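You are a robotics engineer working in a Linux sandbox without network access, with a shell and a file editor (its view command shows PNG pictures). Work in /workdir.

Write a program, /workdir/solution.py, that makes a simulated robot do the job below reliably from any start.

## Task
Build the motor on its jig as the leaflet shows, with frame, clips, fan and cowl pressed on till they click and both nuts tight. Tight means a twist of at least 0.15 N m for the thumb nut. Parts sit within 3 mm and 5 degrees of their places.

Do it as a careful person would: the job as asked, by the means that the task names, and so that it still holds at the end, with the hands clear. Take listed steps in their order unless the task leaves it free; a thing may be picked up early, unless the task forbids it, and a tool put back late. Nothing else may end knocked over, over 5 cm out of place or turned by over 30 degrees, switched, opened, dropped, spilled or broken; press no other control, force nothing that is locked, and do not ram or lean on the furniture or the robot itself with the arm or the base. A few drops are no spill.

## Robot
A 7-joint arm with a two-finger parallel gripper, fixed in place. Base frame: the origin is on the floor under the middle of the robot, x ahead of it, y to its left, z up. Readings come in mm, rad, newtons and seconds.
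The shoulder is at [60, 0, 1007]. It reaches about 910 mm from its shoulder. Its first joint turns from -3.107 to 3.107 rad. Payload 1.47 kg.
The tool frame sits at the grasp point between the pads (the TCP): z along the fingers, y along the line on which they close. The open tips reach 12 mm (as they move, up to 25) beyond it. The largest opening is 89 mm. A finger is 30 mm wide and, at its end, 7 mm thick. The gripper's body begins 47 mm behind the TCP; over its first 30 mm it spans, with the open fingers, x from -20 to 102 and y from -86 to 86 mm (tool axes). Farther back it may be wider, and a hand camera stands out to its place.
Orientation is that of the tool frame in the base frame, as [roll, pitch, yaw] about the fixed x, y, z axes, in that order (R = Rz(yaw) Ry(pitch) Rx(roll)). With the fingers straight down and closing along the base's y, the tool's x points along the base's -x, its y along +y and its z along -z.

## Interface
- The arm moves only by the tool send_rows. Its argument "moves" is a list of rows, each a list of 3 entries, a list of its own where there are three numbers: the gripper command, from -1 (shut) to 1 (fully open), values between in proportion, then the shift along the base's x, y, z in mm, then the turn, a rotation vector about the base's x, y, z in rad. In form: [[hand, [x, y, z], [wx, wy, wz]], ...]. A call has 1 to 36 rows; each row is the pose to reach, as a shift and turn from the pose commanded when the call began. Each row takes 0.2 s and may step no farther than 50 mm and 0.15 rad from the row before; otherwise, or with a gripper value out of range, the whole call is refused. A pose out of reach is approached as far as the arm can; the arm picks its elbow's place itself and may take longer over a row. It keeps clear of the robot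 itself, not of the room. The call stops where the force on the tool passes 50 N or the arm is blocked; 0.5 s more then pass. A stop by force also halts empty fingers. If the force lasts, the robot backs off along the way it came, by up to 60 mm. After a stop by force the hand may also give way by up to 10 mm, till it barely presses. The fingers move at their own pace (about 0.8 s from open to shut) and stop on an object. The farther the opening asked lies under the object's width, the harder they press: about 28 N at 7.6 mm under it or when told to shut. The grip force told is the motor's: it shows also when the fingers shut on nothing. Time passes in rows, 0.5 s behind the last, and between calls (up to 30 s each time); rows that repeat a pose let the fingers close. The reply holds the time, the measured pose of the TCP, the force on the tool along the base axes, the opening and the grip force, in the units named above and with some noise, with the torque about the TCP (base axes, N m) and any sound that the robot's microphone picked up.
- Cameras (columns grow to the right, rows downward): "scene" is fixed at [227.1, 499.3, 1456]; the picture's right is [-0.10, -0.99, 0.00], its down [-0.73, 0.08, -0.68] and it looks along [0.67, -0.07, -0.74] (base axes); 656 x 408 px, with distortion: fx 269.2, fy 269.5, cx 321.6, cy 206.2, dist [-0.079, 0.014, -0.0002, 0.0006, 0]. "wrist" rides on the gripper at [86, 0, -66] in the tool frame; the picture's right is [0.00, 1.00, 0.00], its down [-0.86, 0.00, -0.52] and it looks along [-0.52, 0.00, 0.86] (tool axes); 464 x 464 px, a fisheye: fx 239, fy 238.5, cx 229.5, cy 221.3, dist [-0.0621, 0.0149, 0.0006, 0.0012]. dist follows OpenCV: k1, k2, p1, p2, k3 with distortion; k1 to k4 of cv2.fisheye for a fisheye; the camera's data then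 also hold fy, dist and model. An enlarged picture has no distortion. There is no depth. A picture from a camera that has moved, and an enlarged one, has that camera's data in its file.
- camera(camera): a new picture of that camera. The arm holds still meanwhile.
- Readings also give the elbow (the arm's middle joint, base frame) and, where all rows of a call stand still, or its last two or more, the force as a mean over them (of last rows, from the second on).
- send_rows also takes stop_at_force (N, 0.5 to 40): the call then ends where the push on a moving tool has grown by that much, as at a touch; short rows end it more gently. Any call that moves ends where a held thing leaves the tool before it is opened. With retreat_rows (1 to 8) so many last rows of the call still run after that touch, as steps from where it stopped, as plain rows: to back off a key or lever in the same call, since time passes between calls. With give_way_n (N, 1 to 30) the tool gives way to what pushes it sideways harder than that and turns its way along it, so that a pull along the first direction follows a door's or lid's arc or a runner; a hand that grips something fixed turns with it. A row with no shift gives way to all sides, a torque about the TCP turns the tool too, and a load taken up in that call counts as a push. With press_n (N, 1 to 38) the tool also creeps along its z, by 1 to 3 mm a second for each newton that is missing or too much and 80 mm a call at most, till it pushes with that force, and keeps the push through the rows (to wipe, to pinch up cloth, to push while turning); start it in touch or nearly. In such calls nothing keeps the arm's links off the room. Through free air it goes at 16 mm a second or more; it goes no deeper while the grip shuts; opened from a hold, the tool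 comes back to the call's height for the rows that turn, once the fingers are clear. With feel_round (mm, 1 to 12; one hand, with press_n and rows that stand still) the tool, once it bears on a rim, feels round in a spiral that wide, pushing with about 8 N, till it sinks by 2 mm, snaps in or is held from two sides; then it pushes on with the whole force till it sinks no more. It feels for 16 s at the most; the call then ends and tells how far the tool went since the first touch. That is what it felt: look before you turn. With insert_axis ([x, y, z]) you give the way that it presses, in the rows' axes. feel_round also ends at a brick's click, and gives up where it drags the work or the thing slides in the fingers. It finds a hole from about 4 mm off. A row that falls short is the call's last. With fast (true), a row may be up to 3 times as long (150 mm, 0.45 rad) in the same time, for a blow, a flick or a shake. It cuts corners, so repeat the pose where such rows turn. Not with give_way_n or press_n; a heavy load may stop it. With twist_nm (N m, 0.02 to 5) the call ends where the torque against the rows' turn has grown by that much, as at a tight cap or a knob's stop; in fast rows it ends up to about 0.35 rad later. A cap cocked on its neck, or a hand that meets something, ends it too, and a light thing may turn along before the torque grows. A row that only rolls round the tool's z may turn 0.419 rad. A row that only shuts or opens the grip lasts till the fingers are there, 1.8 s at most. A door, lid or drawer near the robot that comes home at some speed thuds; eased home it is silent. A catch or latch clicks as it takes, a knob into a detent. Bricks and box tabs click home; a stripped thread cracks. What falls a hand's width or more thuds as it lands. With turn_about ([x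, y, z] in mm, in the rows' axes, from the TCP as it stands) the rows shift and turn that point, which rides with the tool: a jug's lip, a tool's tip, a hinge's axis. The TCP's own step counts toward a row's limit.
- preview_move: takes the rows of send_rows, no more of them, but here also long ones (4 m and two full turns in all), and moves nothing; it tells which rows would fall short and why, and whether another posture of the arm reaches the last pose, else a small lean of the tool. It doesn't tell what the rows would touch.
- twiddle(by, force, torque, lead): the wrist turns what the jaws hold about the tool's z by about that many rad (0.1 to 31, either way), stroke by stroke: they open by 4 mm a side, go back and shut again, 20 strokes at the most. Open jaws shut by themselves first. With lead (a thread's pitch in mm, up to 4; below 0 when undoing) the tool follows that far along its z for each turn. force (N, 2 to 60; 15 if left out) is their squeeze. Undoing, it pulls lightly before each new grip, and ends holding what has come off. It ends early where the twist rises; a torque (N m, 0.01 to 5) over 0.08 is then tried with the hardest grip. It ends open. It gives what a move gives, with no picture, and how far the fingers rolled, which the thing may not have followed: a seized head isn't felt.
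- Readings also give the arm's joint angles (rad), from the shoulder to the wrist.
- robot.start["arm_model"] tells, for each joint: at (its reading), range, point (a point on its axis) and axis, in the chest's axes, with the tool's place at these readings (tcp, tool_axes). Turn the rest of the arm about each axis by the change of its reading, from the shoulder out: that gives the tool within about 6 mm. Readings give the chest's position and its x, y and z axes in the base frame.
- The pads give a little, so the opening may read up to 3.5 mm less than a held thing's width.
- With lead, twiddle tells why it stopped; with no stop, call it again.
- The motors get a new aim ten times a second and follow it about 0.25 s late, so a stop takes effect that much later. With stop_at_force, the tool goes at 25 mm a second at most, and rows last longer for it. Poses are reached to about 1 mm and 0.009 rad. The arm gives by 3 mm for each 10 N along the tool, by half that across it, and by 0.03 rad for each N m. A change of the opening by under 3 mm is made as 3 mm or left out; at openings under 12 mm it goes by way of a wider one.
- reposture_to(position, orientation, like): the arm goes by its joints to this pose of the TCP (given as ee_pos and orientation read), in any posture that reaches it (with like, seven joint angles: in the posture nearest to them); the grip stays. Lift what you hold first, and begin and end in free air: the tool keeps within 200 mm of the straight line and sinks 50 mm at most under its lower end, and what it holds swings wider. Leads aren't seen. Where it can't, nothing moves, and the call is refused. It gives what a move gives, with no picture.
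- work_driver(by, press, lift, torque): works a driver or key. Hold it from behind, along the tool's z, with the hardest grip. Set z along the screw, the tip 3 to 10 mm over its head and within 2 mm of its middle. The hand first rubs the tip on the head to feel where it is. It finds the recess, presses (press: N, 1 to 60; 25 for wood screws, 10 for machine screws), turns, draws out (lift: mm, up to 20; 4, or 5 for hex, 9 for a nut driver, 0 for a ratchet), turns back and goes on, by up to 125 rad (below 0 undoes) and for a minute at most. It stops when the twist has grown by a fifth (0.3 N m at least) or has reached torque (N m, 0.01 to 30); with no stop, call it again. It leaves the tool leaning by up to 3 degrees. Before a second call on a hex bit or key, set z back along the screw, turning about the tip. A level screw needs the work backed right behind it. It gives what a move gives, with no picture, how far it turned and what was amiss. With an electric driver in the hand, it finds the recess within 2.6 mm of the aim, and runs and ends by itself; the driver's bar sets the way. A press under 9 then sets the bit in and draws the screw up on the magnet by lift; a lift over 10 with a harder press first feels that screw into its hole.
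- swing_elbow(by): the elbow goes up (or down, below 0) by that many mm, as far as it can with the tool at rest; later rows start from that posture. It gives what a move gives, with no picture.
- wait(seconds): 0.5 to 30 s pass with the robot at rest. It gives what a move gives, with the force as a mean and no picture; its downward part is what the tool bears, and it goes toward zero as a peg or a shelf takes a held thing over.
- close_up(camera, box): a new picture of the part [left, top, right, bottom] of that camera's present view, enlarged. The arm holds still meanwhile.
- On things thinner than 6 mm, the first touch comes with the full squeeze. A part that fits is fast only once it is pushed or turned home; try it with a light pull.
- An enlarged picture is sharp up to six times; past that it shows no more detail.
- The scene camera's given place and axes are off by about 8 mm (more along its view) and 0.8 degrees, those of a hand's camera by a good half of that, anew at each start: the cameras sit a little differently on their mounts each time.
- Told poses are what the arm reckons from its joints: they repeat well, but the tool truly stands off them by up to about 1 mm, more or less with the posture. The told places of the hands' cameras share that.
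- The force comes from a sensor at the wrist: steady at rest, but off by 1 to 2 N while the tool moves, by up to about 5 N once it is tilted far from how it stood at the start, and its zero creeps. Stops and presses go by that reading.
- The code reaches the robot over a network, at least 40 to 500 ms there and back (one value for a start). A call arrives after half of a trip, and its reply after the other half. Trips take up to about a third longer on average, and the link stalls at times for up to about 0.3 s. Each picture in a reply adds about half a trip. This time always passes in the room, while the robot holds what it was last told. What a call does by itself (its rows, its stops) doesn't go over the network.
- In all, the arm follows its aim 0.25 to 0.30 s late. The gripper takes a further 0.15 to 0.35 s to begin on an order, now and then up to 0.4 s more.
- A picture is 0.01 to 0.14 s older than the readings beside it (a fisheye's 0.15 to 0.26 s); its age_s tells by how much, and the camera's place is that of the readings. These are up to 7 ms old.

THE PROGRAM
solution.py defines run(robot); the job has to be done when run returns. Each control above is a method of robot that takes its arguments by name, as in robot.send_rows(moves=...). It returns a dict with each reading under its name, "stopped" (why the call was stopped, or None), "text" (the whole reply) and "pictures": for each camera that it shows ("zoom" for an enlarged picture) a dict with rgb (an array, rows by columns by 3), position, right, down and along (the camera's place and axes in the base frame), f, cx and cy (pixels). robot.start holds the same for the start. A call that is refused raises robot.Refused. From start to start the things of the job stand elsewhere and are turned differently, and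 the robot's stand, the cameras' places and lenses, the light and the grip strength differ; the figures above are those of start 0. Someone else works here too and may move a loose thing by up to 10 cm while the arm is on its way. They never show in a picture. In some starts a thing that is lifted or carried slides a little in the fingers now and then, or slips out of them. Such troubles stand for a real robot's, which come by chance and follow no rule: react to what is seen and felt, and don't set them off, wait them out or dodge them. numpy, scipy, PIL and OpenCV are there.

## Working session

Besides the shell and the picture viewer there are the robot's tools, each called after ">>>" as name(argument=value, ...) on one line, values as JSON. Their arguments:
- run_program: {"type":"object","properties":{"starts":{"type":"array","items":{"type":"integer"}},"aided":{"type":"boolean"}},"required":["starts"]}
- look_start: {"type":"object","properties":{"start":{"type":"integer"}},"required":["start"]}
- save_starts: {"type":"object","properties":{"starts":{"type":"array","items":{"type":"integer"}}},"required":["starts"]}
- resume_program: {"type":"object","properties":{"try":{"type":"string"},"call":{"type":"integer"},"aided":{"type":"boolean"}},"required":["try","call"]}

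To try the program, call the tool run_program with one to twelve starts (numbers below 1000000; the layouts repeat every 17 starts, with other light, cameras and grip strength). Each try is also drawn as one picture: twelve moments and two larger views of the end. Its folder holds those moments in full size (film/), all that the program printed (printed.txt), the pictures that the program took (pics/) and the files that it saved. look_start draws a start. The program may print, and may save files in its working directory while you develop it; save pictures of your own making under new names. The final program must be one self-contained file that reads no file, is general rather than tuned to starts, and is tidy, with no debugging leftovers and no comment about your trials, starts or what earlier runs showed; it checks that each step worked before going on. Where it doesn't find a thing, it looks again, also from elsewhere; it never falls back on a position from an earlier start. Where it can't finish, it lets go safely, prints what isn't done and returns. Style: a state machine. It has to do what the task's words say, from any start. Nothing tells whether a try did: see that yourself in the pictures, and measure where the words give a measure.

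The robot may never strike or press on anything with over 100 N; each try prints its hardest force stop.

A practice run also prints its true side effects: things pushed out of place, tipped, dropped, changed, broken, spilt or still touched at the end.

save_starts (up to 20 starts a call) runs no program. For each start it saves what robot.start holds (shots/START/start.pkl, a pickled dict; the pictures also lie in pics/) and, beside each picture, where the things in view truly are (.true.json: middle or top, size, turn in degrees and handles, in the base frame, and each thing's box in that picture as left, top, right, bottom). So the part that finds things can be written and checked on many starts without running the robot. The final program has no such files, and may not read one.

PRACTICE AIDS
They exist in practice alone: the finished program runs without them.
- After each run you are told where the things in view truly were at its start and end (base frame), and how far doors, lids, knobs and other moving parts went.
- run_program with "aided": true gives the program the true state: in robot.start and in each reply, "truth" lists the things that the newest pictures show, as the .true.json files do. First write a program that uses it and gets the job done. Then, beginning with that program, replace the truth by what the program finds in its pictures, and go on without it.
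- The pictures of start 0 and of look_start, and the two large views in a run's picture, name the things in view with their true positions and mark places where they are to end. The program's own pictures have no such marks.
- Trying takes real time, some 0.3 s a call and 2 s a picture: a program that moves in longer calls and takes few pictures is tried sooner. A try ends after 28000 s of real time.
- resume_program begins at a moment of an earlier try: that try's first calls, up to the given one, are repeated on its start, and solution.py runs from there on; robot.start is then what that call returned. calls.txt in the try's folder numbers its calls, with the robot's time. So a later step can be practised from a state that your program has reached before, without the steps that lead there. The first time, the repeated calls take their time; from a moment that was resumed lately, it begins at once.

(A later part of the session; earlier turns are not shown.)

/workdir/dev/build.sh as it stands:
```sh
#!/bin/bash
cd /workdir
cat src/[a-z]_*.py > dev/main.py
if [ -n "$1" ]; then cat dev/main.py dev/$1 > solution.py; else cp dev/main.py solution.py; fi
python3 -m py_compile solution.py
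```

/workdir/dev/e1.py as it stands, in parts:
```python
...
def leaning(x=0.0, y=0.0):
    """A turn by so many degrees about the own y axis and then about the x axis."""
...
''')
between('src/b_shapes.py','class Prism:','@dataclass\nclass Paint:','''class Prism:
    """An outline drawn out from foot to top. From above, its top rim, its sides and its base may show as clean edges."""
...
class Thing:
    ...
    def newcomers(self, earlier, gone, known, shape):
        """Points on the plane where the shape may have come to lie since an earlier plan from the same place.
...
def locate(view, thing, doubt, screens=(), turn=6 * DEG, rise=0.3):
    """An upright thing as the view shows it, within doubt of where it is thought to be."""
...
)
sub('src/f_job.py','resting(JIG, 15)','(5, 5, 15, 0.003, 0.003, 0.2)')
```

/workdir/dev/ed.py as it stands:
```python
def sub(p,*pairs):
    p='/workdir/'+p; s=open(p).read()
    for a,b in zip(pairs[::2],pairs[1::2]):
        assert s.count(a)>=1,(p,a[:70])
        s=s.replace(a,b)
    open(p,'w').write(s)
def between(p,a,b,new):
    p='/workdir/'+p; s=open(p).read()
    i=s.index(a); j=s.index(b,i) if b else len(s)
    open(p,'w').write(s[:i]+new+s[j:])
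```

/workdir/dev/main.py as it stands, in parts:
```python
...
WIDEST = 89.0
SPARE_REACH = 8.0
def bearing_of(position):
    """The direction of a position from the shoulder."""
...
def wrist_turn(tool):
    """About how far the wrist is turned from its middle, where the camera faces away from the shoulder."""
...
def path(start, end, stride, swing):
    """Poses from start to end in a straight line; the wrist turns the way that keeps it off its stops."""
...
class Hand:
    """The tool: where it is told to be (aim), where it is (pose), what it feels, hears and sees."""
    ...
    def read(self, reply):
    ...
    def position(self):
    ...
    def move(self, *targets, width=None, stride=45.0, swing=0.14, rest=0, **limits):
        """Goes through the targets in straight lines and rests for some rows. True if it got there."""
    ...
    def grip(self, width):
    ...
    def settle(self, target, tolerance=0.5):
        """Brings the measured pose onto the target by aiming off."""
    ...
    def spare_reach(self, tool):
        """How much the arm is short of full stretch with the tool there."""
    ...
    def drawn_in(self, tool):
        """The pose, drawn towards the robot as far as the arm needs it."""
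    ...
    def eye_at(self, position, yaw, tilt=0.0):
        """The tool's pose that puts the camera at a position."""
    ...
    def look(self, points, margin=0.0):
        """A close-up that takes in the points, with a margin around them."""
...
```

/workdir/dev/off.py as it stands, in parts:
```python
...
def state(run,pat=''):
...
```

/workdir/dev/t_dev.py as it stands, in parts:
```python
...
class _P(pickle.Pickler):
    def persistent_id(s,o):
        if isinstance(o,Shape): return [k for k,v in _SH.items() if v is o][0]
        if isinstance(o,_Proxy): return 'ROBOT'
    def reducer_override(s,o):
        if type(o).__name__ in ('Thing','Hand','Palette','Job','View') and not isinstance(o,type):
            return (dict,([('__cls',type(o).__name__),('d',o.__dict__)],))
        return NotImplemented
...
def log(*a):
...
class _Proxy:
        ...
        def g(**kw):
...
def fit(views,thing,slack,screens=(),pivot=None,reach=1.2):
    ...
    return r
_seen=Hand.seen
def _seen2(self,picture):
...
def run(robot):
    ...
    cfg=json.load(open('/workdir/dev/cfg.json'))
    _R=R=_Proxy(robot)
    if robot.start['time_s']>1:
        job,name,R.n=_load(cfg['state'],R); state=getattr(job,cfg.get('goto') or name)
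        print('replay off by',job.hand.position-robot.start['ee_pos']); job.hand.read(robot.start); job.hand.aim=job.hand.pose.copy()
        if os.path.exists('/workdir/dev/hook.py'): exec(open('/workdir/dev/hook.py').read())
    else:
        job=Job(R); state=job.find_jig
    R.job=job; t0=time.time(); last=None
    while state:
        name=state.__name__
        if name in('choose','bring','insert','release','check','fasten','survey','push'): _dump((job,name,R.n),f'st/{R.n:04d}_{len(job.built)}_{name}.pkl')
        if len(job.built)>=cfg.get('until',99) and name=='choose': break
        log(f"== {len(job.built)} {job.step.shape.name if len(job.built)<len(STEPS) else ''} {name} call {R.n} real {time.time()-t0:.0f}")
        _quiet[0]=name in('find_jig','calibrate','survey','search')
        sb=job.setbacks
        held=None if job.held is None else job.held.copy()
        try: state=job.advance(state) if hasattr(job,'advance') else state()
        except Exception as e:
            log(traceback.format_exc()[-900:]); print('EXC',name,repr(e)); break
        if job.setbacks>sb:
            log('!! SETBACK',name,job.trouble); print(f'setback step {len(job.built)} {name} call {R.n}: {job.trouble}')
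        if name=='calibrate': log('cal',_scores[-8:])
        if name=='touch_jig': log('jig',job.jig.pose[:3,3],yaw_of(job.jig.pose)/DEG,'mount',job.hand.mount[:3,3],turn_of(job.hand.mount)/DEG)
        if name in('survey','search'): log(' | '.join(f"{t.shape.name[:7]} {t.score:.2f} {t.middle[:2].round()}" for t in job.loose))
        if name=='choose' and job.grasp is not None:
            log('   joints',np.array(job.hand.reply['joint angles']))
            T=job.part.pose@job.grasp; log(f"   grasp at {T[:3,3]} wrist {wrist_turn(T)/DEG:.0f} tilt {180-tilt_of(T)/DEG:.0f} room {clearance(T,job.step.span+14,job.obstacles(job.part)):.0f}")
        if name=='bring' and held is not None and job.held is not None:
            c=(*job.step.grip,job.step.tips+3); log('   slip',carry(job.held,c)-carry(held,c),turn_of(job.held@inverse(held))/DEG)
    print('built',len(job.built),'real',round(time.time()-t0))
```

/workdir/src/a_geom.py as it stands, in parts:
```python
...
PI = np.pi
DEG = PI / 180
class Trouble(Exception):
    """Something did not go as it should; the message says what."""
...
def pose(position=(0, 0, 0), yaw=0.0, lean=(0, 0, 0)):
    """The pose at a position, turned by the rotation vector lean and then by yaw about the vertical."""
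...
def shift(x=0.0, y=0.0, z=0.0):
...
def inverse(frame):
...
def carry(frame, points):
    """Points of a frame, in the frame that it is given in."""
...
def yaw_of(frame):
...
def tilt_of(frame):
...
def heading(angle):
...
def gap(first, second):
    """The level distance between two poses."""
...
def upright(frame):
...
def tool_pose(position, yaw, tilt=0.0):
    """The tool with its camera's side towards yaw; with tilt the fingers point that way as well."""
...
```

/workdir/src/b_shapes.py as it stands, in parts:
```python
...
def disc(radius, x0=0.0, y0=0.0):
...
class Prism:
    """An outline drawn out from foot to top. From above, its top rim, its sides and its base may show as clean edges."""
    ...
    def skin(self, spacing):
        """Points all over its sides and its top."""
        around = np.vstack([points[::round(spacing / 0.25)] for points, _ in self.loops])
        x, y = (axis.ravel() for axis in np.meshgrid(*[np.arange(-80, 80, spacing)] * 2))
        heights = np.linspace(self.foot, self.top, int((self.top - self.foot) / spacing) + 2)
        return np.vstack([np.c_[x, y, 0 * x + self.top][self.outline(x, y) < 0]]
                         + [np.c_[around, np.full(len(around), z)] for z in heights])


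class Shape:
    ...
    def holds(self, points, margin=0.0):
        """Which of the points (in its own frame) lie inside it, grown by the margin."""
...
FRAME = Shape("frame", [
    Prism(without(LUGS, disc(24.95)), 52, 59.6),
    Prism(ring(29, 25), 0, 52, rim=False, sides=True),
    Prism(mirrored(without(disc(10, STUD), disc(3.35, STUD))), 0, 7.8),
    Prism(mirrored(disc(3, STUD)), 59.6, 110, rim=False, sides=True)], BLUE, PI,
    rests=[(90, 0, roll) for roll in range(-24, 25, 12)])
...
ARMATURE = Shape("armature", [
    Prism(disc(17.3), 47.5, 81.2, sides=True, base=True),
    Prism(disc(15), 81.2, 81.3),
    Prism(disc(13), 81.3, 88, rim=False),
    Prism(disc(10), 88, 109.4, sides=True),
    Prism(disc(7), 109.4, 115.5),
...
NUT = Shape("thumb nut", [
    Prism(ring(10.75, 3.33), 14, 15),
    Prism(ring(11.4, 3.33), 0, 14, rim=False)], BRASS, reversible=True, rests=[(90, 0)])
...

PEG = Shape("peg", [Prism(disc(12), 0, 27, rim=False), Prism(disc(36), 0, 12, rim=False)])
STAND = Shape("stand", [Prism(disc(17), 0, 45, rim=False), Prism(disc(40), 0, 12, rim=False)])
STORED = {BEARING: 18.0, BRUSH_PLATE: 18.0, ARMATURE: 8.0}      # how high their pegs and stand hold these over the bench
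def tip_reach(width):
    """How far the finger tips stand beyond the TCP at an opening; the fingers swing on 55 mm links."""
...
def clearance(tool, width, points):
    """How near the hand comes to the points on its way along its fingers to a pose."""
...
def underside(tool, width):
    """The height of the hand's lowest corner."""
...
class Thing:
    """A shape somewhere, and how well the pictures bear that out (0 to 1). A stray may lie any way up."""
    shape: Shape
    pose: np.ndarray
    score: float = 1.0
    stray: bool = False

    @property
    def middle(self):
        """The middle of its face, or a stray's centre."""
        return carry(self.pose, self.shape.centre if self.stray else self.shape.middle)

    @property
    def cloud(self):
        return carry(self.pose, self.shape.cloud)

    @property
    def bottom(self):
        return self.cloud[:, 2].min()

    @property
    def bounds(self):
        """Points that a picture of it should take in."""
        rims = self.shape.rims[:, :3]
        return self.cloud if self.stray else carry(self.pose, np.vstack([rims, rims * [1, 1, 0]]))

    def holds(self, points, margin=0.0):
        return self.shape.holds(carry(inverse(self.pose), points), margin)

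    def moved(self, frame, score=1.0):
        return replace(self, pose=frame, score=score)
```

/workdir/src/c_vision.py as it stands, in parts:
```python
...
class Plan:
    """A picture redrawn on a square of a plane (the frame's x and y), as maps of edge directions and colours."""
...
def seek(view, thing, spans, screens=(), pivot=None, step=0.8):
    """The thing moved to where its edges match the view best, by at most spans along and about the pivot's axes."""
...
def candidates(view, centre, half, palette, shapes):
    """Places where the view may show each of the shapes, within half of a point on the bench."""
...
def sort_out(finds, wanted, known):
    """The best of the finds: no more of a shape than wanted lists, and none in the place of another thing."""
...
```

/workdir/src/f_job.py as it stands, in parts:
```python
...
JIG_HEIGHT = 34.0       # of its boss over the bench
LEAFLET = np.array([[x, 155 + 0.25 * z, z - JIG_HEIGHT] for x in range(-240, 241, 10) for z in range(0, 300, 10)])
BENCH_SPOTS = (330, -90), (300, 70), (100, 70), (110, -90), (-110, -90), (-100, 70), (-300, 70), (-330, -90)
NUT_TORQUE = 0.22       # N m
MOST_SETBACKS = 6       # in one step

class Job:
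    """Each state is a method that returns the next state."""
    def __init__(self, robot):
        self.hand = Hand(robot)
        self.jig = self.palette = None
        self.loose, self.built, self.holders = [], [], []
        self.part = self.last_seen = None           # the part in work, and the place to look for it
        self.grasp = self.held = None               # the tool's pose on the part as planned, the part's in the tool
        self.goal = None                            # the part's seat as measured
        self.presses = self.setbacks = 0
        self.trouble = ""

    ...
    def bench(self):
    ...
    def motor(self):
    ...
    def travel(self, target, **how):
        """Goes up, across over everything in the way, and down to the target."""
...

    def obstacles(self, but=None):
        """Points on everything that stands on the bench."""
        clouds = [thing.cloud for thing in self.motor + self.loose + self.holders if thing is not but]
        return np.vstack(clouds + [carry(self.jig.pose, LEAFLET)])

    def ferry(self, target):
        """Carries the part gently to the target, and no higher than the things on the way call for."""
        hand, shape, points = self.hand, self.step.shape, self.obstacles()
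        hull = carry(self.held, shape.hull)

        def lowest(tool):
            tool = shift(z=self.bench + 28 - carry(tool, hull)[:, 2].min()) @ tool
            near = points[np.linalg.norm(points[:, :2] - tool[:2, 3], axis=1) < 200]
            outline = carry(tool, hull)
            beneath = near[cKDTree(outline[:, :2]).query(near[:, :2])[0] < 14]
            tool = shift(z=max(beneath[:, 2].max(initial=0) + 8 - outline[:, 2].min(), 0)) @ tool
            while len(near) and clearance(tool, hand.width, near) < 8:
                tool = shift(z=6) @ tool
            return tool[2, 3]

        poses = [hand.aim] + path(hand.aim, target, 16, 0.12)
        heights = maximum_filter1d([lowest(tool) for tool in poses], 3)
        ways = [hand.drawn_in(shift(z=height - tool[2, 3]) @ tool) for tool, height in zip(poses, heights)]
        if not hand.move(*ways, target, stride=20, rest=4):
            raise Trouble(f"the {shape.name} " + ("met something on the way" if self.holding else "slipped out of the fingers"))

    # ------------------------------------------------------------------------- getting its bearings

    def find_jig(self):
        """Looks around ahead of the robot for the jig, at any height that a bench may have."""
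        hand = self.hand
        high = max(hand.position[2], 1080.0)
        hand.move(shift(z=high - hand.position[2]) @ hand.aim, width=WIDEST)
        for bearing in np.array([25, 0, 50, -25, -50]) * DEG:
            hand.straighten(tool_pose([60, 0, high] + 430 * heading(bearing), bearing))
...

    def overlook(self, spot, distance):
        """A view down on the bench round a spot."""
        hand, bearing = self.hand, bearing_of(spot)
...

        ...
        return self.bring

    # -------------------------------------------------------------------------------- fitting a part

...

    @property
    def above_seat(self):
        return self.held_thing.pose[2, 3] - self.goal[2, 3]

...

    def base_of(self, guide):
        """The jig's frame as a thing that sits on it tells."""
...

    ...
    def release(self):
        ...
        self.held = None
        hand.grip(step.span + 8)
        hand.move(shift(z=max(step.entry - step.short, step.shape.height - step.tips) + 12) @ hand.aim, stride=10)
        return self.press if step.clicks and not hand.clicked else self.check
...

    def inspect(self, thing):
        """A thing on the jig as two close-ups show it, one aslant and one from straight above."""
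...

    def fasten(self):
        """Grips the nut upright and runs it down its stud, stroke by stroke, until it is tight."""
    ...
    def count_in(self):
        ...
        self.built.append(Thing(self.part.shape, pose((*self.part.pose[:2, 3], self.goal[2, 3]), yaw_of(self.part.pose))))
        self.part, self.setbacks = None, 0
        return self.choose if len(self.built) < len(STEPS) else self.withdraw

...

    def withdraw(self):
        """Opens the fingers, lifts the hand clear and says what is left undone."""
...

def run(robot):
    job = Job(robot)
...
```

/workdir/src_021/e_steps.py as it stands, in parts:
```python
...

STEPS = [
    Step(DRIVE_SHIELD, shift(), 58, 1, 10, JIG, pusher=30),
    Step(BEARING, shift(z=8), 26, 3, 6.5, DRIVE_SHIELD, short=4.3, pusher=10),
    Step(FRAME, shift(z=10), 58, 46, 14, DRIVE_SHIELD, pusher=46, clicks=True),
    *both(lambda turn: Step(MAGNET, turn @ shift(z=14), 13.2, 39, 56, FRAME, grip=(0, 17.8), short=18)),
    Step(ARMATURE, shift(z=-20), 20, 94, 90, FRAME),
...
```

```bash
cd /workdir/dev; cat > e2.py <<'E'
from ed import *
sub('src/b_shapes.py',
'''        """Points all over its sides and its top."""''','''        """Points all over its sides and its ends."""''',
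'''        return np.vstack([np.c_[x, y, 0 * x + self.top][self.outline(x, y) < 0]]
''','''        return np.vstack([np.c_[x, y, 0 * x + z][self.outline(x, y) < 0] for z in (self.foot, self.top)]
''',
'''Prism(disc(12), 0, 27, rim=False), Prism(disc(36), 0, 12, rim=False)''','''Prism(disc(10), 0, 27), Prism(disc(36), 0, 8)''',
'''Prism(disc(17), 0, 45, rim=False), Prism(disc(40), 0, 12, rim=False)''','''Prism(disc(17), 0, 45), Prism(disc(40), 0, 8)''')
between('src/e_steps.py','\n\nSTEPS = [','\n\nSTEPS = [','')
s=open('/workdir/src/e_steps.py').read().rstrip('\n')+'''


# ---------------------------------------------------------------------------- ways to take a part

@dataclass
class Grasp:
    """A way to take a part: its pose counted as the hold needs it, the tool's pose in its frame, the pads' span.

    With a rest, the part is only set down again, turned like that, and falls by drop as the fingers open.
    """
    cost: float
    pose: np.ndarray
    hold: np.ndarray
    span: float
    rest: np.ndarray = None
    drop: float = 0.0

    @property
    def tool(self):
        return self.pose @ self.hold


def fitting_grasps(step, part, floor, jig, reachable):
    """The holds with which the part can go straight onto the motor. The fingers stay above floor."""
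    twins = np.arange(0, 2 * PI, part.shape.period or 15 * DEG)
    turns = {0.0, step.swivel, -step.swivel} | ({PI} if part.shape.period == 2 * PI else set())
    for flip, twin, turn in product(part.shape.flips, twins, turns):
        frame = part.pose @ flip @ pose(yaw=twin)
        for tilt in np.arange(0, 37, 2) * DEG if tilt_of(frame) < 32 * DEG else ():
            hold = step.hold(turn, tilt)
            if reachable(frame @ hold):
                shallower = max(floor - underside(frame @ hold, step.span), 0)
                cost = tilt / DEG + shallower ** 2 + strain(jig @ step.seat @ hold)
                yield Grasp(cost, frame, shift(z=shallower) @ hold, step.span)
                break


def strain(tool):
    """A cost for how far the wrist has to turn."""
    twist = abs(wrist_turn(tool))
    return 1.5 * twist + 100 * max(twist - 140 * DEG, 0)


def contact(points):
    """How the pads would meet points given in the frame of the finger tips: the middle, the span and the length."""
    x, y, z = points[(abs(points[:, 0]) < 15) & (points[:, 2] < 0)].T
    firm = (abs(x) < 14) & (z < -1.2)
    patches = [np.c_[x, y, z][firm & (side > side.max(initial=-99) - 0.2)] for side in (y, -y)]
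    if min(map(len, patches)) < 3:
        return None
    first, second = (patch.mean(0) for patch in patches)
    if np.linalg.norm((first - second)[::2]) > 2.5:
        return None
    return (first + second) / 2, np.ptp(y), min(np.linalg.norm(np.ptp(patch, axis=0)) for patch in patches)


def turning_grasps(part, floor):
    """The holds from above with which the part, however it lies, can be set down again, upright if possible."""
    shape = part.shape
    for flip, side, tilt in product(shape.flips, range(4), np.arange(-120, 211, 5) * DEG):
        frame = part.pose @ flip
        round_here = shape is FRAME and tilt_of(frame) > PI / 4 or not shape.period
        yaw = side * PI / 2 + round_here * np.arctan2(frame[2, 1], frame[2, 0])
        tips = frame @ tool_pose(shape.centre, yaw, tilt)
        if tips[2, 2] > -0.85:
            continue
        tips[2, 3] = max(tips[2, 3] - 8, floor + tips[2, 3] - underside(tips @ shift(z=-tip_reach(20)), 20))
        points, forward = carry(inverse(tips) @ frame, shape.skin), heading(yaw_of(tips))
        for along in np.arange(-36, 37, 2.0):
            found = contact(points - along * forward @ tips[:3, :3])
            if found is None or found[1] > WIDEST - 12:
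                continue
            middle, span, length = found
            pads = shift(*along * forward) @ tips @ shift(y=middle[1])
            tool = pads @ shift(z=-tip_reach(span))
            hold = inverse(frame) @ shift(z=max(floor - underside(tool, span), 0)) @ tool
            lever = np.linalg.norm(carry(pads, middle * [1, 0, 1]) - carry(frame, shape.centre))
            cost = 30 + max(12 - length, 0) + lever * len(shape.skin) / 6000 / length
            for quarters in (-1, 0, 1, 2):
                slant = tilt - quarters * PI / 2
                if -31 * DEG < slant < 81 * DEG and clearance(hold, span + 10, shape.cloud) > 1.5:
                    rest = leaning(y=90 * quarters) @ pose(yaw=-yaw)
                    drop = max(carry(rest, shape.cloud)[:, 2].min() - underside(rest @ hold, span), 0)
                    detour = 0 if quarters == 0 else 25 if slant > PI / 4 else 60
                    yield Grasp(cost + 1.5 * drop + detour + 0.05 * abs(slant) / DEG, frame, hold, span, rest, drop)
'''
open('/workdir/src/e_steps.py','w').write(s)

J='src/f_job.py'
between(J,'LEAFLET = ','NUT_TORQUE','''LEAFLET = np.array([[x, 195 + 0.25 * z, z - JIG_HEIGHT] for x in range(-240, 251, 10) for z in range(0, 300, 10)])
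OUTLOOKS = np.array([(x, y * turn - 30, -JIG_HEIGHT) for x, turn in ((345, 1), (115, -1), (-115, 1), (-345, -1))
                     for y in (-120, 0, 120)])
WORK_AREA = np.array([(x, y, -JIG_HEIGHT) for x in range(-380, 381, 20) for y in range(-150, 131, 20)])
''')
sub(J,'MOST_SETBACKS = 6 ','MOST_SETBACKS = 10',
'''        self.part = self.last_seen = None           # the part in work, and the place to look for it
        self.grasp = self.held = None               # the tool's pose on the part as planned, the part's in the tool
''','''        self.first_sights = []                      # for each outlook, the bench's plan before any part was moved
        self.first_places = []                      # the parts as they stood then
        self.part = self.last_seen = None           # the part in work, and the place to look for it
        self.grasp = self.held = None               # how it is taken, and its pose in the tool's frame
''')
between(J,'    def obstacles(self','    # ------------------------------------------------------------------------- getting','''    def obstacles(self, but=None):
        """Points on everything that stands on the bench."""
        clouds = [thing.cloud for thing in self.motor + self.loose + self.holders if thing is not but]
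        return np.vstack(clouds + [carry(self.jig.pose, LEAFLET)])

    def ferry(self, target):
        """Carries the part gently to the target, and no higher than the things on the way call for."""
        hand, shape, points = self.hand, self.step.shape, self.obstacles()
        cloud = carry(self.held, shape.cloud)

        def lowest(tool):
            tool = shift(z=self.bench + 25 - min(carry(tool, cloud)[:, 2].min(), underside(tool, hand.width))) @ tool
            near, load = points[np.linalg.norm(points[:, :2] - tool[:2, 3], axis=1) < 320], carry(tool, cloud)
            beneath = near[cKDTree(load[:, :2]).query(near[:, :2], distance_upper_bound=14)[0] < 14]
            tool = shift(z=max(beneath[:, 2].max(initial=0) + 8 - load[:, 2].min(), 0)) @ tool
            while clearance(tool, hand.width, near) < 6:
                tool = shift(z=6) @ tool
            return tool[2, 3]

        poses = [hand.aim] + path(hand.aim, target, 16, 0.1)
        heights = maximum_filter1d([lowest(tool) for tool in poses], 3)
        ways = [hand.drawn_in(shift(z=height - tool[2, 3]) @ tool) for tool, height in zip(poses, heights)]
        if not hand.move(*ways, target, stride=20, rest=4):
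            raise Trouble(f"the {shape.name} was lost or held up on the way")

''')
between(J,'    def overlook(self','    # -------------------------------------------------------------------------------- fitting','''    def overlook(self, spot, height, margin, aside=0.0):
        """A view down on a spot and a margin round it, from a height over the bench."""
        hand, bearing, points = self.hand, bearing_of(spot), self.obstacles()
        eye, tilt = np.r_[spot[:2], self.bench + height] + 60 * heading(bearing) + aside * heading(bearing + PI / 2), 0.0
        while (hand.spare_reach(hand.eye_at(eye, bearing, tilt)) < 2 * SPARE_REACH
               or clearance(hand.eye_at(eye, bearing, tilt), WIDEST, points) < 15):
            eye, tilt = eye - 15 * heading(bearing), tilt + 3 * DEG
        self.travel(hand.eye_at(eye, bearing, tilt), width=WIDEST, rest=3)
        return hand.look(spot, margin)

    def survey(self):
        """Searches the whole bench for standing parts whose places are not known, each time from elsewhere."""
        missing = [step.shape for step in STEPS[len(self.built):]]
        for thing in self.loose:
            missing.remove(thing.shape)
        aside = 35 * bool(self.first_sights) * heading(2.4 * self.setbacks)
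        finds, plans = [], []
        for spot in carry(self.jig.pose, OUTLOOKS) + aside:
            view = self.overlook(spot, 370, 150)
            finds += candidates(view, spot, 200, self.palette, dict.fromkeys(missing))
            plans.append(Plan(view, pose(spot), 240, 1.5, self.palette))
        found = sort_out(finds, missing, self.motor + self.loose)
        self.loose += found
        self.holders += [Thing(STAND if thing.shape is ARMATURE else PEG, pose((*thing.pose[:2, 3], self.bench)))
                         for thing in found if thing.shape in STORED]
        if not self.first_sights:
            self.first_sights, self.first_places = plans, [replace(thing) for thing in found]
        return self.choose

    def search(self):
        """Looks for the part wherever the bench has changed, beginning near where it last was."""
        shape, tried = self.step.shape, []
        self.loose = [thing for thing in self.loose if thing is not self.part]
        for first in sorted(self.first_sights, key=lambda plan: gap(plan.frame, pose(self.last_seen))):
            plan = Plan(self.overlook(first.frame[:3, 3], 370, 150), first.frame, 240, 1.5, self.palette)
            for spot in plan.newcomers(first, self.first_places, self.built + self.loose, shape):
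                if all(np.linalg.norm(spot - other) > 0.4 * shape.size + 5 for other in tried):
                    tried.append(spot)
                    if self.examine(spot):
                        return self.choose
        return self.survey

    def examine(self, spot):
        """Takes a close look at a spot from two sides. If the part is there, it is noted among the loose ones."""
        shape = self.step.shape
        views = [self.overlook(spot, 290, 1.3 * shape.size + 18, aside) for aside in (0, 110 * (-1) ** self.setbacks)]
        others = [thing for thing in self.motor + self.loose if gap(thing.pose, pose(spot)) < 220]
        thing = identify(views, shape, spot, others)
        if thing.score < 0.5 or any(other.holds(thing.cloud, -1.0).mean() > 0.03 for other in others):
            return False
        thing.pose = min((thing.pose @ flip for flip in shape.flips), key=tilt_of)
        if tilt_of(thing.pose) < 3 * DEG:
            thing.pose, thing.stray = upright(thing.pose), False
        if abs(thing.bottom - self.bench) < 2:
            thing.pose = shift(z=self.bench - thing.bottom) @ thing.pose
        self.loose.append(thing)
        return True

    # --------------------------------------------------------------------------------- taking a part

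    def reachable(self, tool):
        return self.hand.spare_reach(tool) > SPARE_REACH

    def plan_grasp(self, part):
        """The best way to take a part: for the motor if that can be done, or else to set it down in a better way."""
        stored = not part.stray and abs(part.bottom - self.bench - STORED.get(part.shape, -99)) < 2
        floor, points = part.bottom - 9 * stored, self.obstacles(part)
        points = points[(points[:, 2] > floor + 1) & (np.linalg.norm((points - part.middle)[:, :2], axis=1) < 260)]
        points = points[~part.holds(points, 1.0)]

        def best_of(grasps, best):
            for grasp in sorted(grasps, key=lambda grasp: grasp.cost):
                if grasp.cost < best.cost and self.reachable(grasp.tool):
                    room = clearance(grasp.tool, grasp.span + 12, points)
                    grasp.cost += strain(grasp.tool) + 2 * max(8 - room, 0) + 25 * max(-room, 0) + 40 * (1 - part.score)
                    best = min(best, grasp, key=lambda grasp: grasp.cost)
            return best

        best = best_of(fitting_grasps(self.step, part, floor, self.jig.pose, self.reachable), Grasp(np.inf, None, None, 0))
        return best if stored or best.cost < 60 else best_of(turning_grasps(part, floor), best)

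    def choose(self):
        """Picks the handiest of the loose parts that the step calls for."""
        plans = [(self.plan_grasp(thing), thing) for thing in self.loose if thing.shape is self.step.shape]
        plans = [plan for plan in plans if plan[0].hold is not None]
        if not plans or self.setbacks > MOST_SETBACKS:
            raise Trouble(f"no {self.step.shape.name} is to be had")
        self.grasp, self.part = min(plans, key=lambda plan: plan[0].cost)
        self.part.pose, self.last_seen = self.grasp.pose, self.part.middle
        return self.approach

    @property
    def hover(self):
        """The tool's pose on the part, drawn back until the finger tips are clear of it."""
        hold = self.grasp.hold
        return hold @ shift(z=carry(inverse(hold), self.step.shape.cloud)[:, 2].min() - tip_reach(self.grasp.span) - 14)

    def approach(self):
        """Hovers over the part and measures it from there."""
        hand, part = self.hand, self.part
        self.travel(hand.drawn_in(part.pose @ self.hover), width=self.grasp.span + 12, rest=4)
        for _ in range(2):
            seen = locate(hand.look(part.bounds, 8), part, 6)
            if seen.score < (0.4 if part.stray else 0.6):
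                raise Trouble(f"the {part.shape.name} is not where it was")
            moved, part.pose = gap(seen.pose, part.pose), seen.pose if part.stray else upright(seen.pose)
            hand.settle(part.pose @ self.hover, 0.8)
            if moved < 3:
                break
        return self.pick

    def pick(self):
        """Goes down on the part, grips it and lifts it."""
        hand, part, grasp = self.hand, self.part, self.grasp
        grasp.pose = part.pose
        hand.move(shift(*(grasp.tool[:3, 3] - hand.position)) @ hand.aim, stride=5, rest=2, stop_at_force=6)
        if np.linalg.norm(hand.position - grasp.tool[:3, 3]) > 2.5:
            raise Trouble(f"the fingers met something on their way to the {part.shape.name}")
        hand.grip(0)
        if not -4.5 < hand.width - grasp.span < 2.5:
            raise Trouble(f"the fingers did not close on the {part.shape.name}")
        self.held = shift(y=-(inverse(hand.pose) @ grasp.tool)[1, 3]) @ inverse(hand.pose) @ part.pose
        self.loose.remove(part)
        if not hand.move(shift(z=45 if part.shape is ARMATURE else 15) @ hand.aim, stride=8):
            raise Trouble(f"the {part.shape.name} did not come up with the fingers")
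        return self.bring if grasp.rest is None else self.set_down

    def free_place(self):
        """A pose on the bench for the held part in its new rest, with room for the hand; the armature's is its stand."""
        shape, grasp, points = self.step.shape, self.grasp, self.obstacles()
        spots = carry(self.jig.pose, WORK_AREA)
        spots = spots[cKDTree(points[:, :2]).query(spots[:, :2])[0] > shape.size + 35]
        if shape is ARMATURE and tilt_of(grasp.rest) < PI / 4:
            spots = [thing.pose[:3, 3] + [0, 0, STORED[shape]] for thing in self.holders if thing.shape is STAND]
        lying = shift(*-carry(grasp.rest, shape.centre)[:2], -carry(grasp.rest, shape.cloud)[:, 2].min()) @ grasp.rest
        for spot in sorted(spots, key=lambda spot: np.linalg.norm(spot - self.hand.position)):
            for turn in sorted(np.array([60, 80, 100, 120, -60, -80, -100, -120]) * DEG,
                               key=lambda turn: abs(turn - wrist_turn(self.hand.pose))):
                place = pose(spot, bearing_of(spot) + turn) @ lying
                tool = shift(z=grasp.drop) @ place @ grasp.hold
                if (self.reachable(tool) and self.reachable(tool_pose(spot + [0, 0, 70], 0))
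                        and clearance(tool, grasp.span + 12, points) > 10):
                    return place
        raise Trouble(f"there is no room to set the {shape.name} down")

    def set_down(self):
        """Turns the part to its new rest and sets it down, to take it anew."""
        hand, shape, grasp = self.hand, self.step.shape, self.grasp
        self.goal = self.free_place()
        depth = 42 if shape is ARMATURE else 0
        self.ferry(shift(z=grasp.drop + depth + 12) @ self.goal @ inverse(self.held))
        self.measure_held()
        start = shift(z=grasp.drop + depth + 6) @ self.goal @ inverse(self.held)
        hand.move(start, stride=10, rest=3)
        hand.settle(start, 0.8)
        hand.move(shift(z=grasp.drop - 1.5 - self.above_goal) @ hand.aim, stride=2 + depth / 20, rest=1, stop_at_force=4)
        if self.holding and self.above_goal > grasp.drop + 10:
            hand.move(rest=2, press_n=10, feel_round=5, insert_axis=[0, 0, -1])
        if not self.holding or self.above_goal > grasp.drop + 10:
            raise Trouble(f"the {shape.name} could not be set down")
        self.let_go()
        self.loose.append(Thing(shape, self.goal, stray=tilt_of(self.goal) > PI / 4))
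        self.setbacks += 1
        return self.choose

    def let_go(self):
        """Opens the fingers and draws them back from the part."""
        hand, self.held = self.hand, None
        hand.grip(self.grasp.span + 10)
        hand.move(shift(z=2) @ hand.aim @ inverse(self.grasp.hold) @ self.hover, stride=8)

''')
between(J,'    @property\n    def held_thing','    def base_of','''    @property
    def held_thing(self):
        return Thing(self.step.shape, self.hand.pose @ self.held, stray=self.grasp.rest is not None)

    @property
    def above_goal(self):
        return self.held_thing.pose[2, 3] - self.goal[2, 3]

    def measure_held(self, slide=4.0, swing=6 * DEG):
        """Measures how the part sits in the fingers, where it may have slid and swung by so much."""
        view = self.hand.look(self.held_thing.bounds, 3 + slide)
        pivot = view.tool @ shift(z=tip_reach(self.grasp.span) - 5)
        thing = self.held_thing.moved(view.tool @ self.held)
        slack = np.array([0.7, 0.4, 0.4, 0.007, 0.015, 0.02 if thing.shape.period or thing.stray else 1e-5])
        seen = fit([view], thing, slack, pivot=pivot)
        if seen.score < 0.85:
            slid = fit([view], seek(view, thing, (5, 0.8, slide, 0, swing, 0), pivot=pivot), 2 * slack, pivot=pivot)
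            seen = slid if slid.score > seen.score + 0.12 else seen
        if seen.score < (0.3 if thing.stray else 0.45):
            raise Trouble(f"the {thing.shape.name} does not show in the fingers")
        self.held = inverse(view.tool) @ seen.pose

''')
sub(J,'above_seat','above_goal',
'''        hand.grip(step.span + 8)
        hand.move(shift(z=max(step.entry''','''        hand.grip(self.grasp.span + 8)
        hand.move(shift(z=max(step.entry''')
between(J,'    def inspect(self','    def fasten','''    def inspect(self, thing, yaw):
        """A thing on the jig as two close-ups show it, one aslant from yaw and one from straight above."""
        hand, top = self.hand, max(self.top, thing.pose[2, 3] + thing.shape.height)
        views = []
        for aside in (80, 0):
            eye = np.r_[thing.middle[:2], max(top + 105, thing.middle[2] + 130)] + aside * heading(yaw)
            tool = hand.eye_at(eye, yaw)
            hand.move(shift(z=max(tool[2, 3] - hand.aim[2, 3], 0)) @ hand.aim)
            hand.move(tool, width=WIDEST, rest=4)
            views.append(hand.look(thing.bounds, 8))
        turns = thing.shape.period > 0
        near = seek(views[1], thing, (2.4, 2.4, 0, 0, 0, 3 * DEG * turns), self.motor)
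        near = seek(views[0], near, (0, 0, 8, 0, 0, 0), self.motor)
        fits = [fit(views, start, (2, 2, 3, 0.02, 0.02, 0.05 * turns + 1e-5), self.motor) for start in (thing, near)]
        return max(fits, key=lambda seen: seen.score)

    def check(self):
        """Sees whether the part sits where it belongs, from another side if need be."""
        step, name = self.step, self.step.shape.name
        for side in (0, 90, 45):
            seen = self.inspect(Thing(step.shape, self.goal), yaw_of(self.jig.pose) + side * DEG)
            if seen.score > 0.5:
                break
        self.part, self.last_seen = seen, seen.middle
        if step.clicks and self.hand.clicked:
            self.part = seen if seen.score > 0.5 else Thing(step.shape, self.goal)
            return self.count_in
        if seen.score < 0.35:
            self.examine(self.goal[:3, 3])
            raise Trouble(f"the {name} does not show in its seat")
        if step.shape is NUT:
            return self.fasten
        if seen.pose[2, 3] - self.goal[2, 3] < 2.5 and not step.clicks:
            return self.count_in
        if self.presses < 2:
            return self.press
        self.loose.append(seen.moved(upright(seen.pose)))
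        raise Trouble(f"the {name} does not go home")

''')
between(J,'    @property\n    def holding','    def withdraw','''    @property
    def holding(self):
        return self.held is not None and self.hand.width > self.grasp.span - 6

    def advance(self, state):
        """Runs one state and returns the next."""
        try:
            return state()
        except (Trouble, self.hand.robot.Refused) as trouble:
            self.setbacks += 1
            self.trouble = str(trouble)
            self.hand.aim = self.hand.pose.copy()
            if state == self.withdraw or self.setbacks > MOST_SETBACKS + 2:
                return None if state == self.withdraw else self.withdraw
            if self.holding and (state == self.recover or self.setbacks % 3 == 0 or self.setbacks > MOST_SETBACKS):
                return self.put_back
            if self.setbacks > MOST_SETBACKS:
                return self.withdraw
            return self.recover if self.first_sights else self.find_jig

    def recover(self):
        """Goes on with the part if the fingers still have it, or else looks for it."""
        hand = self.hand
        if self.held is not None:
            hand.grip(0)
            if hand.width > 4:
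                self.grasp.span = hand.width
                self.measure_held(0.35 * self.step.shape.height + 2, 14 * DEG)
                return self.bring if self.grasp.rest is None else self.set_down
            self.last_seen, self.held = hand.position.copy(), None
        hand.grip(hand.width + 8)
        self.loose = [thing for thing in self.loose if thing is not self.part]
        return self.choose if self.accounted_for else self.search

    @property
    def accounted_for(self):
        """Whether the places of all loose parts of this step's kind are known."""
        shape = self.step.shape
        return sum(thing.shape is shape for thing in self.loose) >= sum(s.shape is shape for s in STEPS[len(self.built):])

    def put_back(self):
        """Sets the part down where it was taken from."""
        hand, place = self.hand, self.grasp.tool
        self.ferry(shift(z=50) @ place)
        hand.move(place, stride=4, rest=1, stop_at_force=5)
        self.let_go()
        self.last_seen = hand.position.copy()
        return self.search if self.setbacks <= MOST_SETBACKS else self.withdraw

''')
sub(J,'''        self.loose = [thing for thing in self.loose if thing is not self.part]
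        for first''','        for first',
'''        self.part, self.setbacks = None, 0
''','''        self.part, self.setbacks = None, 0
''',
'''            self.first_sights, self.first_places = plans, [replace(thing) for thing in found]
''','''            self.first_sights, self.first_places = plans, [replace(thing) for thing in found]
            self.last_seen = self.jig.middle
''')
sub('dev/t_dev.py',
"""            T=job.part.pose@job.grasp; log(f"   grasp at {T[:3,3]} wrist {wrist_turn(T)/DEG:.0f} tilt {180-tilt_of(T)/DEG:.0f} room {clearance(T,job.step.span+14,job.obstacles(job.part)):.0f}")""",
"""            g=job.grasp; T=g.tool; log(f"   grasp at {T[:3,3]} wrist {wrist_turn(T)/DEG:.0f} tilt {180-tilt_of(T)/DEG:.0f} room {clearance(T,g.span+12,job.obstacles(job.part)):.0f} cost {g.cost:.0f} span {g.span:.1f}"+('' if g.rest is None else f" TURN to {tilt_of(g.rest)/DEG:.0f} slant {180-tilt_of(g.rest@g.hold)/DEG:.0f} drop {g.drop:.1f}"))""",
"('Thing','Hand','Palette','Job','View')","('Thing','Hand','Palette','Job','View','Grasp')",
"        if isinstance(o,_Proxy): return 'ROBOT'","        if isinstance(o,_Proxy) or isinstance(o,Plan): return 'ROBOT'",
"if name=='choose' and job.grasp is not None:","if name=='choose' and state==job.approach:",
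"if name in('survey','search'): log(","if name in('survey',): log(",
"""_seen=Hand.seen""","""_identify=identify
def identify(views,shape,spot,screens):
    q=_quiet[0]; _quiet[0]=True; t=time.time(); n=len(_scores); r=_identify(views,shape,spot,screens); _quiet[0]=False
    log(f"   identify at {carry(inverse(_R.job.jig.pose),spot)} {time.time()-t:.0f}s",sorted(_scores[n:])[::-1][:8],f'tilt {tilt_of(r.pose)/DEG:.0f} bottom {r.bottom-_R.job.bench:.1f}')
    fit(views,r,[1e-4]*6,screens); _quiet[0]=q
    return r
_seen=Hand.seen""",
"""        sb=job.setbacks
""","""        sb=job.setbacks; job.trouble_before=job.trouble; job.trouble=''
""",
"""        if job.setbacks>sb:
""","""        if not job.trouble: job.trouble=job.trouble_before
        else:
""",
"""    R.job=job; t0""","""    if cfg.get('drops'): job.__class__=DropJob; job.todo=list(cfg['drops'])
    R.job=job; t0""",
"def run(robot):","""class DropJob(Job):
    k=None; armed=False
    @property
    def step(self): return STEPS[self.k or 0]
    @property
    def accounted_for(self): return sum(t.shape is self.step.shape for t in self.loose)>=sum(s.shape is self.step.shape for s in STEPS)
    def choose(self):
        if self.k is None:
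            if not self.todo: return None
            self.k=self.todo.pop(0); self.armed=True; self.setbacks=0; self.n0=_R.n
            self.rng=np.random.default_rng(int(abs(self.jig.pose[0,3])*1e4)+self.k+len(self.todo))
        if not self.armed:
            others=[t for t in self.loose[:-1] if t.shape is self.step.shape]
            for t in others: t.score=-9
        try: return Job.choose(self)
        finally:
            for t in self.loose: t.score=max(t.score,0.8)
    def bring(self):
        hand=self.hand
        if self.armed:
            self.armed=False; r=self.rng
            to=self.jig.pose[:3,3]-hand.position; to[2]=0
            T=shift(*to/np.linalg.norm(to)*r.uniform(10,50))@hand.aim
            T=T@pose(lean=(r.uniform(-.35,.35),r.choice([.4,-.9]) if hand.spare_reach(T)>60 else 0,0))
            self.ferry(shift(z=12)@T); hand.grip(hand.width+25); hand.move(shift(z=60)@hand.aim); hand.move(width=0,rest=4)
            raise Trouble('test drop')
        self.measure_held()
        print(f'OK {self.step.shape.name} calls {self.n0}-{_R.n} setbacks {self.setbacks}')
        self.ferry(shift(z=50)@self.grasp.tool); hand.move(self.grasp.tool,stride=4,rest=1,stop_at_force=5); self.let_go()
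        self.loose.append(self.part); self.k=None
        return self.choose
    def withdraw(self):
        print(f'FAILED {self.step.shape.name} calls {self.n0}-{_R.n}: {self.trouble}'); self.hand.grip(self.hand.width+8); self.held=None; self.k=None
        return self.choose
    def survey(self):
        if self.first_sights: self.trouble='not found'; return self.withdraw
        return Job.survey(self)
def run(robot):""")
E
python3 e2.py; ./build.sh t_dev.py; cat > x7.py <<'E'
from off import *
job=state('021_start2','0036')
B=job.bench
job.hand.robot=None
for k,rest,at in [(11,(90,0),(150,-60)),(3,(90,0),(-300,-100)),(3,(-90,0),(-300,-100)),(7,(0,90),(150,-60)),(9,(90,0),(150,-60)),(9,(0,90),(150,-60)),(9,(180,0),(150,-60)),(15,(90,0),(150,-60)),(2,(90,0,12),(-100,140)),(5,(90,0),(-300,-100)),(5,(101,0),(-300,-100)),(18,(180,0),(150,-60)),(1,(90,0),(150,-60)),(0,(180,0),(-300,-100))]:
    st=STEPS[k]; sh=st.shape
    job.loose=[]; job.built=[]
    Job.step=property(lambda s,st=st:st)
    p=Thing(sh,pose(yaw=0.9)@leaning(*rest),stray=True); c=carry(job.jig.pose,(*at,0))
    p.pose=shift(*c[:2]-p.middle[:2],B-p.bottom)@p.pose
    t=time.time(); g=job.plan_grasp(p)
    if g.hold is None: print(sh.name,rest,'none'); continue
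    T=g.tool; tip=carry(T,(0,0,tip_reach(g.span)))
    f=contact(carry(inverse(g.hold@shift(z=tip_reach(g.span))),sh.skin))
    job.grasp=g; t1=time.time()-t; pl=job.free_place()
    print(f"{sh.name:9.9}{str(rest):12} cost {g.cost:.0f} span {g.span:.1f} tilt {np.arcsin(-T[2,0])/DEG:.0f} wrist {wrist_turn(T)/DEG:.0f} tip h {tip[2]-B:.1f} under {underside(T,g.span)-B:.1f} len {f[2]:.0f} to {tilt_of(g.rest)/DEG:.0f} slant {180-tilt_of(g.rest@g.hold)/DEG:.0f} drop {g.drop:.1f} tip own {carry(g.hold,(0,0,tip_reach(g.span))).round()} {t1:.1f}s {time.time()-t-t1:.1f}s")
E
python3 x7.py
```

```text
sleeve   (90, 0)      cost 35 span 14.9 tilt 15 wrist -48 tip h 4.5 under 0.0 len 14 to 0 slant 75 drop 0.0 tip own [-0. -3. 16.] 0.7s 0.0s
magnet   (90, 0)      cost 41 span 40.1 tilt 10 wrist 84 tip h 3.2 under 0.0 len 9 to 0 slant 80 drop 0.0 tip own [ 0. 14. 25.] 2.1s 0.0s
magnet   (-90, 0)     cost 36 span 40.1 tilt 30 wrist 83 tip h 8.2 under 0.0 len 19 to 0 slant 60 drop 0.0 tip own [ 0. 16. 19.] 2.7s 0.0s
brush    (0, 90)      cost 36 span 14.0 tilt 15 wrist 41 tip h 4.5 under 0.0 len 11 to 0 slant 75 drop 0.3 tip own [ 0. -0. 15.] 0.5s 0.0s
clip     (90, 0)      cost 35 span 19.2 tilt 25 wrist -47 tip h 7.0 under 0.0 len 12 to 0 slant 65 drop 0.0 tip own [ 0.  0. 15.] 0.4s 0.0s
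clip     (0, 90)      cost 35 span 13.1 tilt 15 wrist 41 tip h 4.5 under 0.0 len 19 to 0 slant 75 drop 0.0 tip own [ 5. -0. 17.] 0.4s 0.0s
clip     (180, 0)     cost 60 span 19.1 tilt 25 wrist -47 tip h 7.0 under -0.0 len 12 to 90 slant 65 drop 0.0 tip own [ 0.  8. 10.] 0.9s 0.0s
thumb nut(90, 0)      cost 35 span 22.8 tilt 20 wrist -47 tip h 5.8 under 0.0 len 12 to 0 slant 70 drop 0.0 tip own [-0. -6. 15.] 0.8s 0.0s
frame    (90, 0, 12)  cost 245 span 58.0 tilt 10 wrist -76 tip h 21.0 under 17.8 len 30 to 0 slant 80 drop 0.0 tip own [-2. -8. 24.] 0.7s 0.0s
armature (90, 0)      cost 36 span 34.6 tilt 30 wrist -94 tip h 9.3 under 1.1 len 14 to 0 slant 60 drop 0.0 tip own [-0. -8. 80.] 1.6s 0.0s
armature (101, 0)     cost 36 span 34.6 tilt 31 wrist -94 tip h 9.9 under 1.5 len 14 to 0 slant 70 drop 0.0 tip own [-0. -7. 82.] 1.3s 0.0s
cowl     (180, 0)     cost 60 span 57.6 tilt 30 wrist -48 tip h 8.2 under 0.0 len 24 to 90 slant 60 drop 0.0 tip own [ -0. -10.  16.] 3.0s 0.0s
bearing  (90, 0)      cost 39 span 26.0 tilt 15 wrist -47 tip h 5.0 under 0.5 len 8 to 0 slant 75 drop 0.2 tip own [ 0. -8. 15.] 0.7s 0.0s
drive end(180, 0)     cost 59 span 58.0 tilt 30 wrist -6 tip h 8.2 under 0.0 len 15 to 90 slant 60 drop 0.0 tip own [-18.   0.  16.] 2.7s 0.0s
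```

```bash
cd /workdir; echo '{"drops":[11,9,7,3,15,11,9,7,3]}' > dev/cfg.json
```

```text
(no output)
```

>>> run_program(starts=[1,9])

```text
start 1: the program crashed; ended at 49 s after 20 calls; force stops 0; side effects: none; picture: runs/022_start1/film.png
truly, at the start (base frame, mm): drive end shield middle [404.0, 265.0, 752.0], turned -58.0 degrees; small ball bearing middle [765.0, 197.0, 762.0], turned -45.0 degrees; small ball bearing middle [804.0, 158.0, 762.0], turned -45.0 degrees; curved magnet middle [314.0, 364.0, 767.0], turned -17.0 degrees; curved magnet middle [266.0, 403.0, 767.0], turned 165.0 degrees; small armature middle [400.0, 520.0, 821.0], turned -45.0 degrees; brush plate middle [861.0, 101.0, 764.0], turned -45.0 degrees; small carbon brush middle [575.0, 20.0, 747.0], turned -67.0 degrees; spacer sleeve middle [630.0, -58.0, 750.0], turned -42.0 degrees; small carbon brush middle [542.0, 54.0, 747.0], turned -39.0 degrees; spacer sleeve middle [743.0, -76.0, 750.0], turned -48.0 degrees; fan end shield middle [408.0, 385.0, 748.0], turned -46.0 degrees; motor frame middle [495.0, 436.0, 795.0], turned -59.0 degrees; brush clip middle [593.0, 100.0, 748.0], turned -10.0 degrees; thumb nut middle [697.0, -2.0, 747.0], turned -42.0 degrees; brush clip middle [630.0, 115.0, 748.0], turned -24.0 degrees
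truly, at the end (base frame, mm): drive end shield middle [404.0, 265.0, 752.0], turned -58.0 degrees; small ball bearing middle [765.0, 197.0, 762.0], turned -45.0 degrees; small ball bearing middle [804.0, 158.0, 762.0], turned -45.0 degrees; curved magnet middle [314.0, 364.0, 767.0], turned -17.0 degrees; curved magnet middle [266.0, 403.0, 767.0], turned 165.0 degrees; small armature middle [400.0, 520.0, 821.0], turned -45.0 degrees; brush plate middle [861.0, 101.0, 764.0], turned -45.0 degrees; small carbon brush middle [575.0, 20.0, 747.0], turned -67.0 degrees; small carbon brush middle [542.0, 54.0, 747.0], turned -39.0 degrees; fan end shield middle [408.0, 385.0, 748.0], turned -46.0 degrees; motor frame middle [495.0, 436.0, 795.0], turned -59.0 degrees; brush clip middle [593.0, 100.0, 748.0], turned -10.0 degrees; brush clip middle [630.0, 115.0, 748.0], turned -24.0 degrees; thumb nut middle [803.0, 10.0, 747.0], turned -24.0 degrees; cooling fan middle [682.0, 141.0, 747.0], turned -29.0 degrees; leaflet middle [751.0, 428.0, 873.0], turned -39.0 degrees
Traceback (most recent call last):
  File "solution.py", line 1809, in run
    if name in('choose','bring','insert','release','check','fasten','survey','push'): _dump((job,name,R.n),f'st/{R.n:04d}_{len(job.built)}_{name}.pkl')
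                                                                                      ~~~~~^^^^^^^^^^^^^^^^^^^^^^^^^^^^^^^^^^^^^^^^^^^^^^^^^^^^^^^^^^^^
  File "solution.py", line 1691, in _dump
    with open(f,'wb') as h: _P(h).dump(o)
                            ~~~~~~~~~~^^^
_pickle.PicklingError: Can't pickle <class '<run_path>.DropJob'>: import of module '<run_path>' failed

start 9: the program crashed; ended at 57 s after 20 calls; force stops 0; side effects: none; picture: runs/022_start9/film.png
truly, at the start (base frame, mm): drive end shield middle [400.0, 240.0, 752.0], turned -32.0 degrees; small ball bearing middle [765.0, 197.0, 762.0], turned -45.0 degrees; small ball bearing middle [804.0, 158.0, 762.0], turned -45.0 degrees; curved magnet middle [288.0, 321.0, 767.0], turned -28.0 degrees; curved magnet middle [295.0, 417.0, 767.0], turned 134.0 degrees; small armature middle [400.0, 520.0, 821.0], turned -45.0 degrees; brush plate middle [861.0, 101.0, 764.0], turned -45.0 degrees; small carbon brush middle [656.0, 117.0, 747.0], turned -54.0 degrees; spacer sleeve middle [661.0, -37.0, 750.0], turned -67.0 degrees; small carbon brush middle [591.0, -11.0, 747.0], turned -13.0 degrees; spacer sleeve middle [732.0, -97.0, 750.0], turned -51.0 degrees; fan end shield middle [477.0, 364.0, 748.0], turned -25.0 degrees; motor frame middle [607.0, 378.0, 795.0], turned -36.0 degrees; brush clip middle [577.0, 68.0, 748.0], turned -40.0 degrees; thumb nut middle [713.0, 20.0, 747.0], turned -46.0 degrees; brush clip middle [704.0, 90.0, 748.0], turned -29.0 degrees
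truly, at the end (base frame, mm): drive end shield middle [400.0, 240.0, 752.0], turned -32.0 degrees; small ball bearing middle [765.0, 197.0, 762.0], turned -45.0 degrees; small ball bearing middle [804.0, 158.0, 762.0], turned -45.0 degrees; curved magnet middle [288.0, 321.0, 767.0], turned -28.0 degrees; curved magnet middle [295.0, 417.0, 767.0], turned 134.0 degrees; small armature middle [400.0, 520.0, 821.0], turned -45.0 degrees; brush plate middle [861.0, 101.0, 764.0], turned -45.0 degrees; small carbon brush middle [656.0, 117.0, 747.0], turned -54.0 degrees; spacer sleeve middle [732.0, -97.0, 750.0], turned -51.0 degrees; fan end shield middle [477.0, 364.0, 748.0], turned -25.0 degrees; motor frame middle [607.0, 378.0, 795.0], turned -36.0 degrees; brush clip middle [577.0, 68.0, 748.0], turned -40.0 degrees; thumb nut middle [808.0, -27.0, 747.0], turned -29.0 degrees; cooling fan middle [537.0, 106.0, 747.0], turned -33.0 degrees; fan cowl middle [784.0, 33.0, 752.0], turned -47.0 degrees; leaflet middle [754.0, 521.0, 873.0], turned -45.0 degrees
Traceback (most recent call last):
  File "solution.py", line 1809, in run
    if name in('choose','bring','insert','release','check','fasten','survey','push'): _dump((job,name,R.n),f'st/{R.n:04d}_{len(job.built)}_{name}.pkl')
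                                                                                      ~~~~~^^^^^^^^^^^^^^^^^^^^^^^^^^^^^^^^^^^^^^^^^^^^^^^^^^^^^^^^^^^^
  File "solution.py", line 1691, in _dump
    with open(f,'wb') as h: _P(h).dump(o)
                            ~~~~~~~~~~^^^
_pickle.PicklingError: Can't pickle <class '<run_path>.DropJob'>: import of module '<run_path>' failed
```

```bash
cd /workdir/dev; cat > x6.py <<'E'
from off import *
J=inverse(pose((594.5,254.7,774),-45*DEG))
for s in range(17):
    for f in glob.glob(f'/workdir/shots/{s}/pics/*.true.json'):
        L=[t for t in json.load(open(f))['things'] if 'leaflet' in t['name']]
        if L: t=L[0]; print(s,carry(J,t['centre']).round(),t['yaw']+45,t['size']); break
E
python3 x6.py; grep -h -o "leaflet middle \[[^]]*\], turned [-0-9.]*" ../runs/*/printed.txt | sort | uniq | head -3; python3 - <<'E'
from ed import *
sub('dev/t_dev.py',"        if name in('choose','bring','insert','release','check','fasten','survey','push'): _dump","        if name in('choose','check','set_down'): _dump",
"('Thing','Hand','Palette','Job','View','Grasp')","('Thing','Hand','Palette','Job','View','Grasp','DropJob')",
"type(o).__name__),('d',o.__dict__)","type(o).__name__.replace('Drop','')),('d',o.__dict__)")
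E
./build.sh t_dev.py
```

```text
(no output)
```

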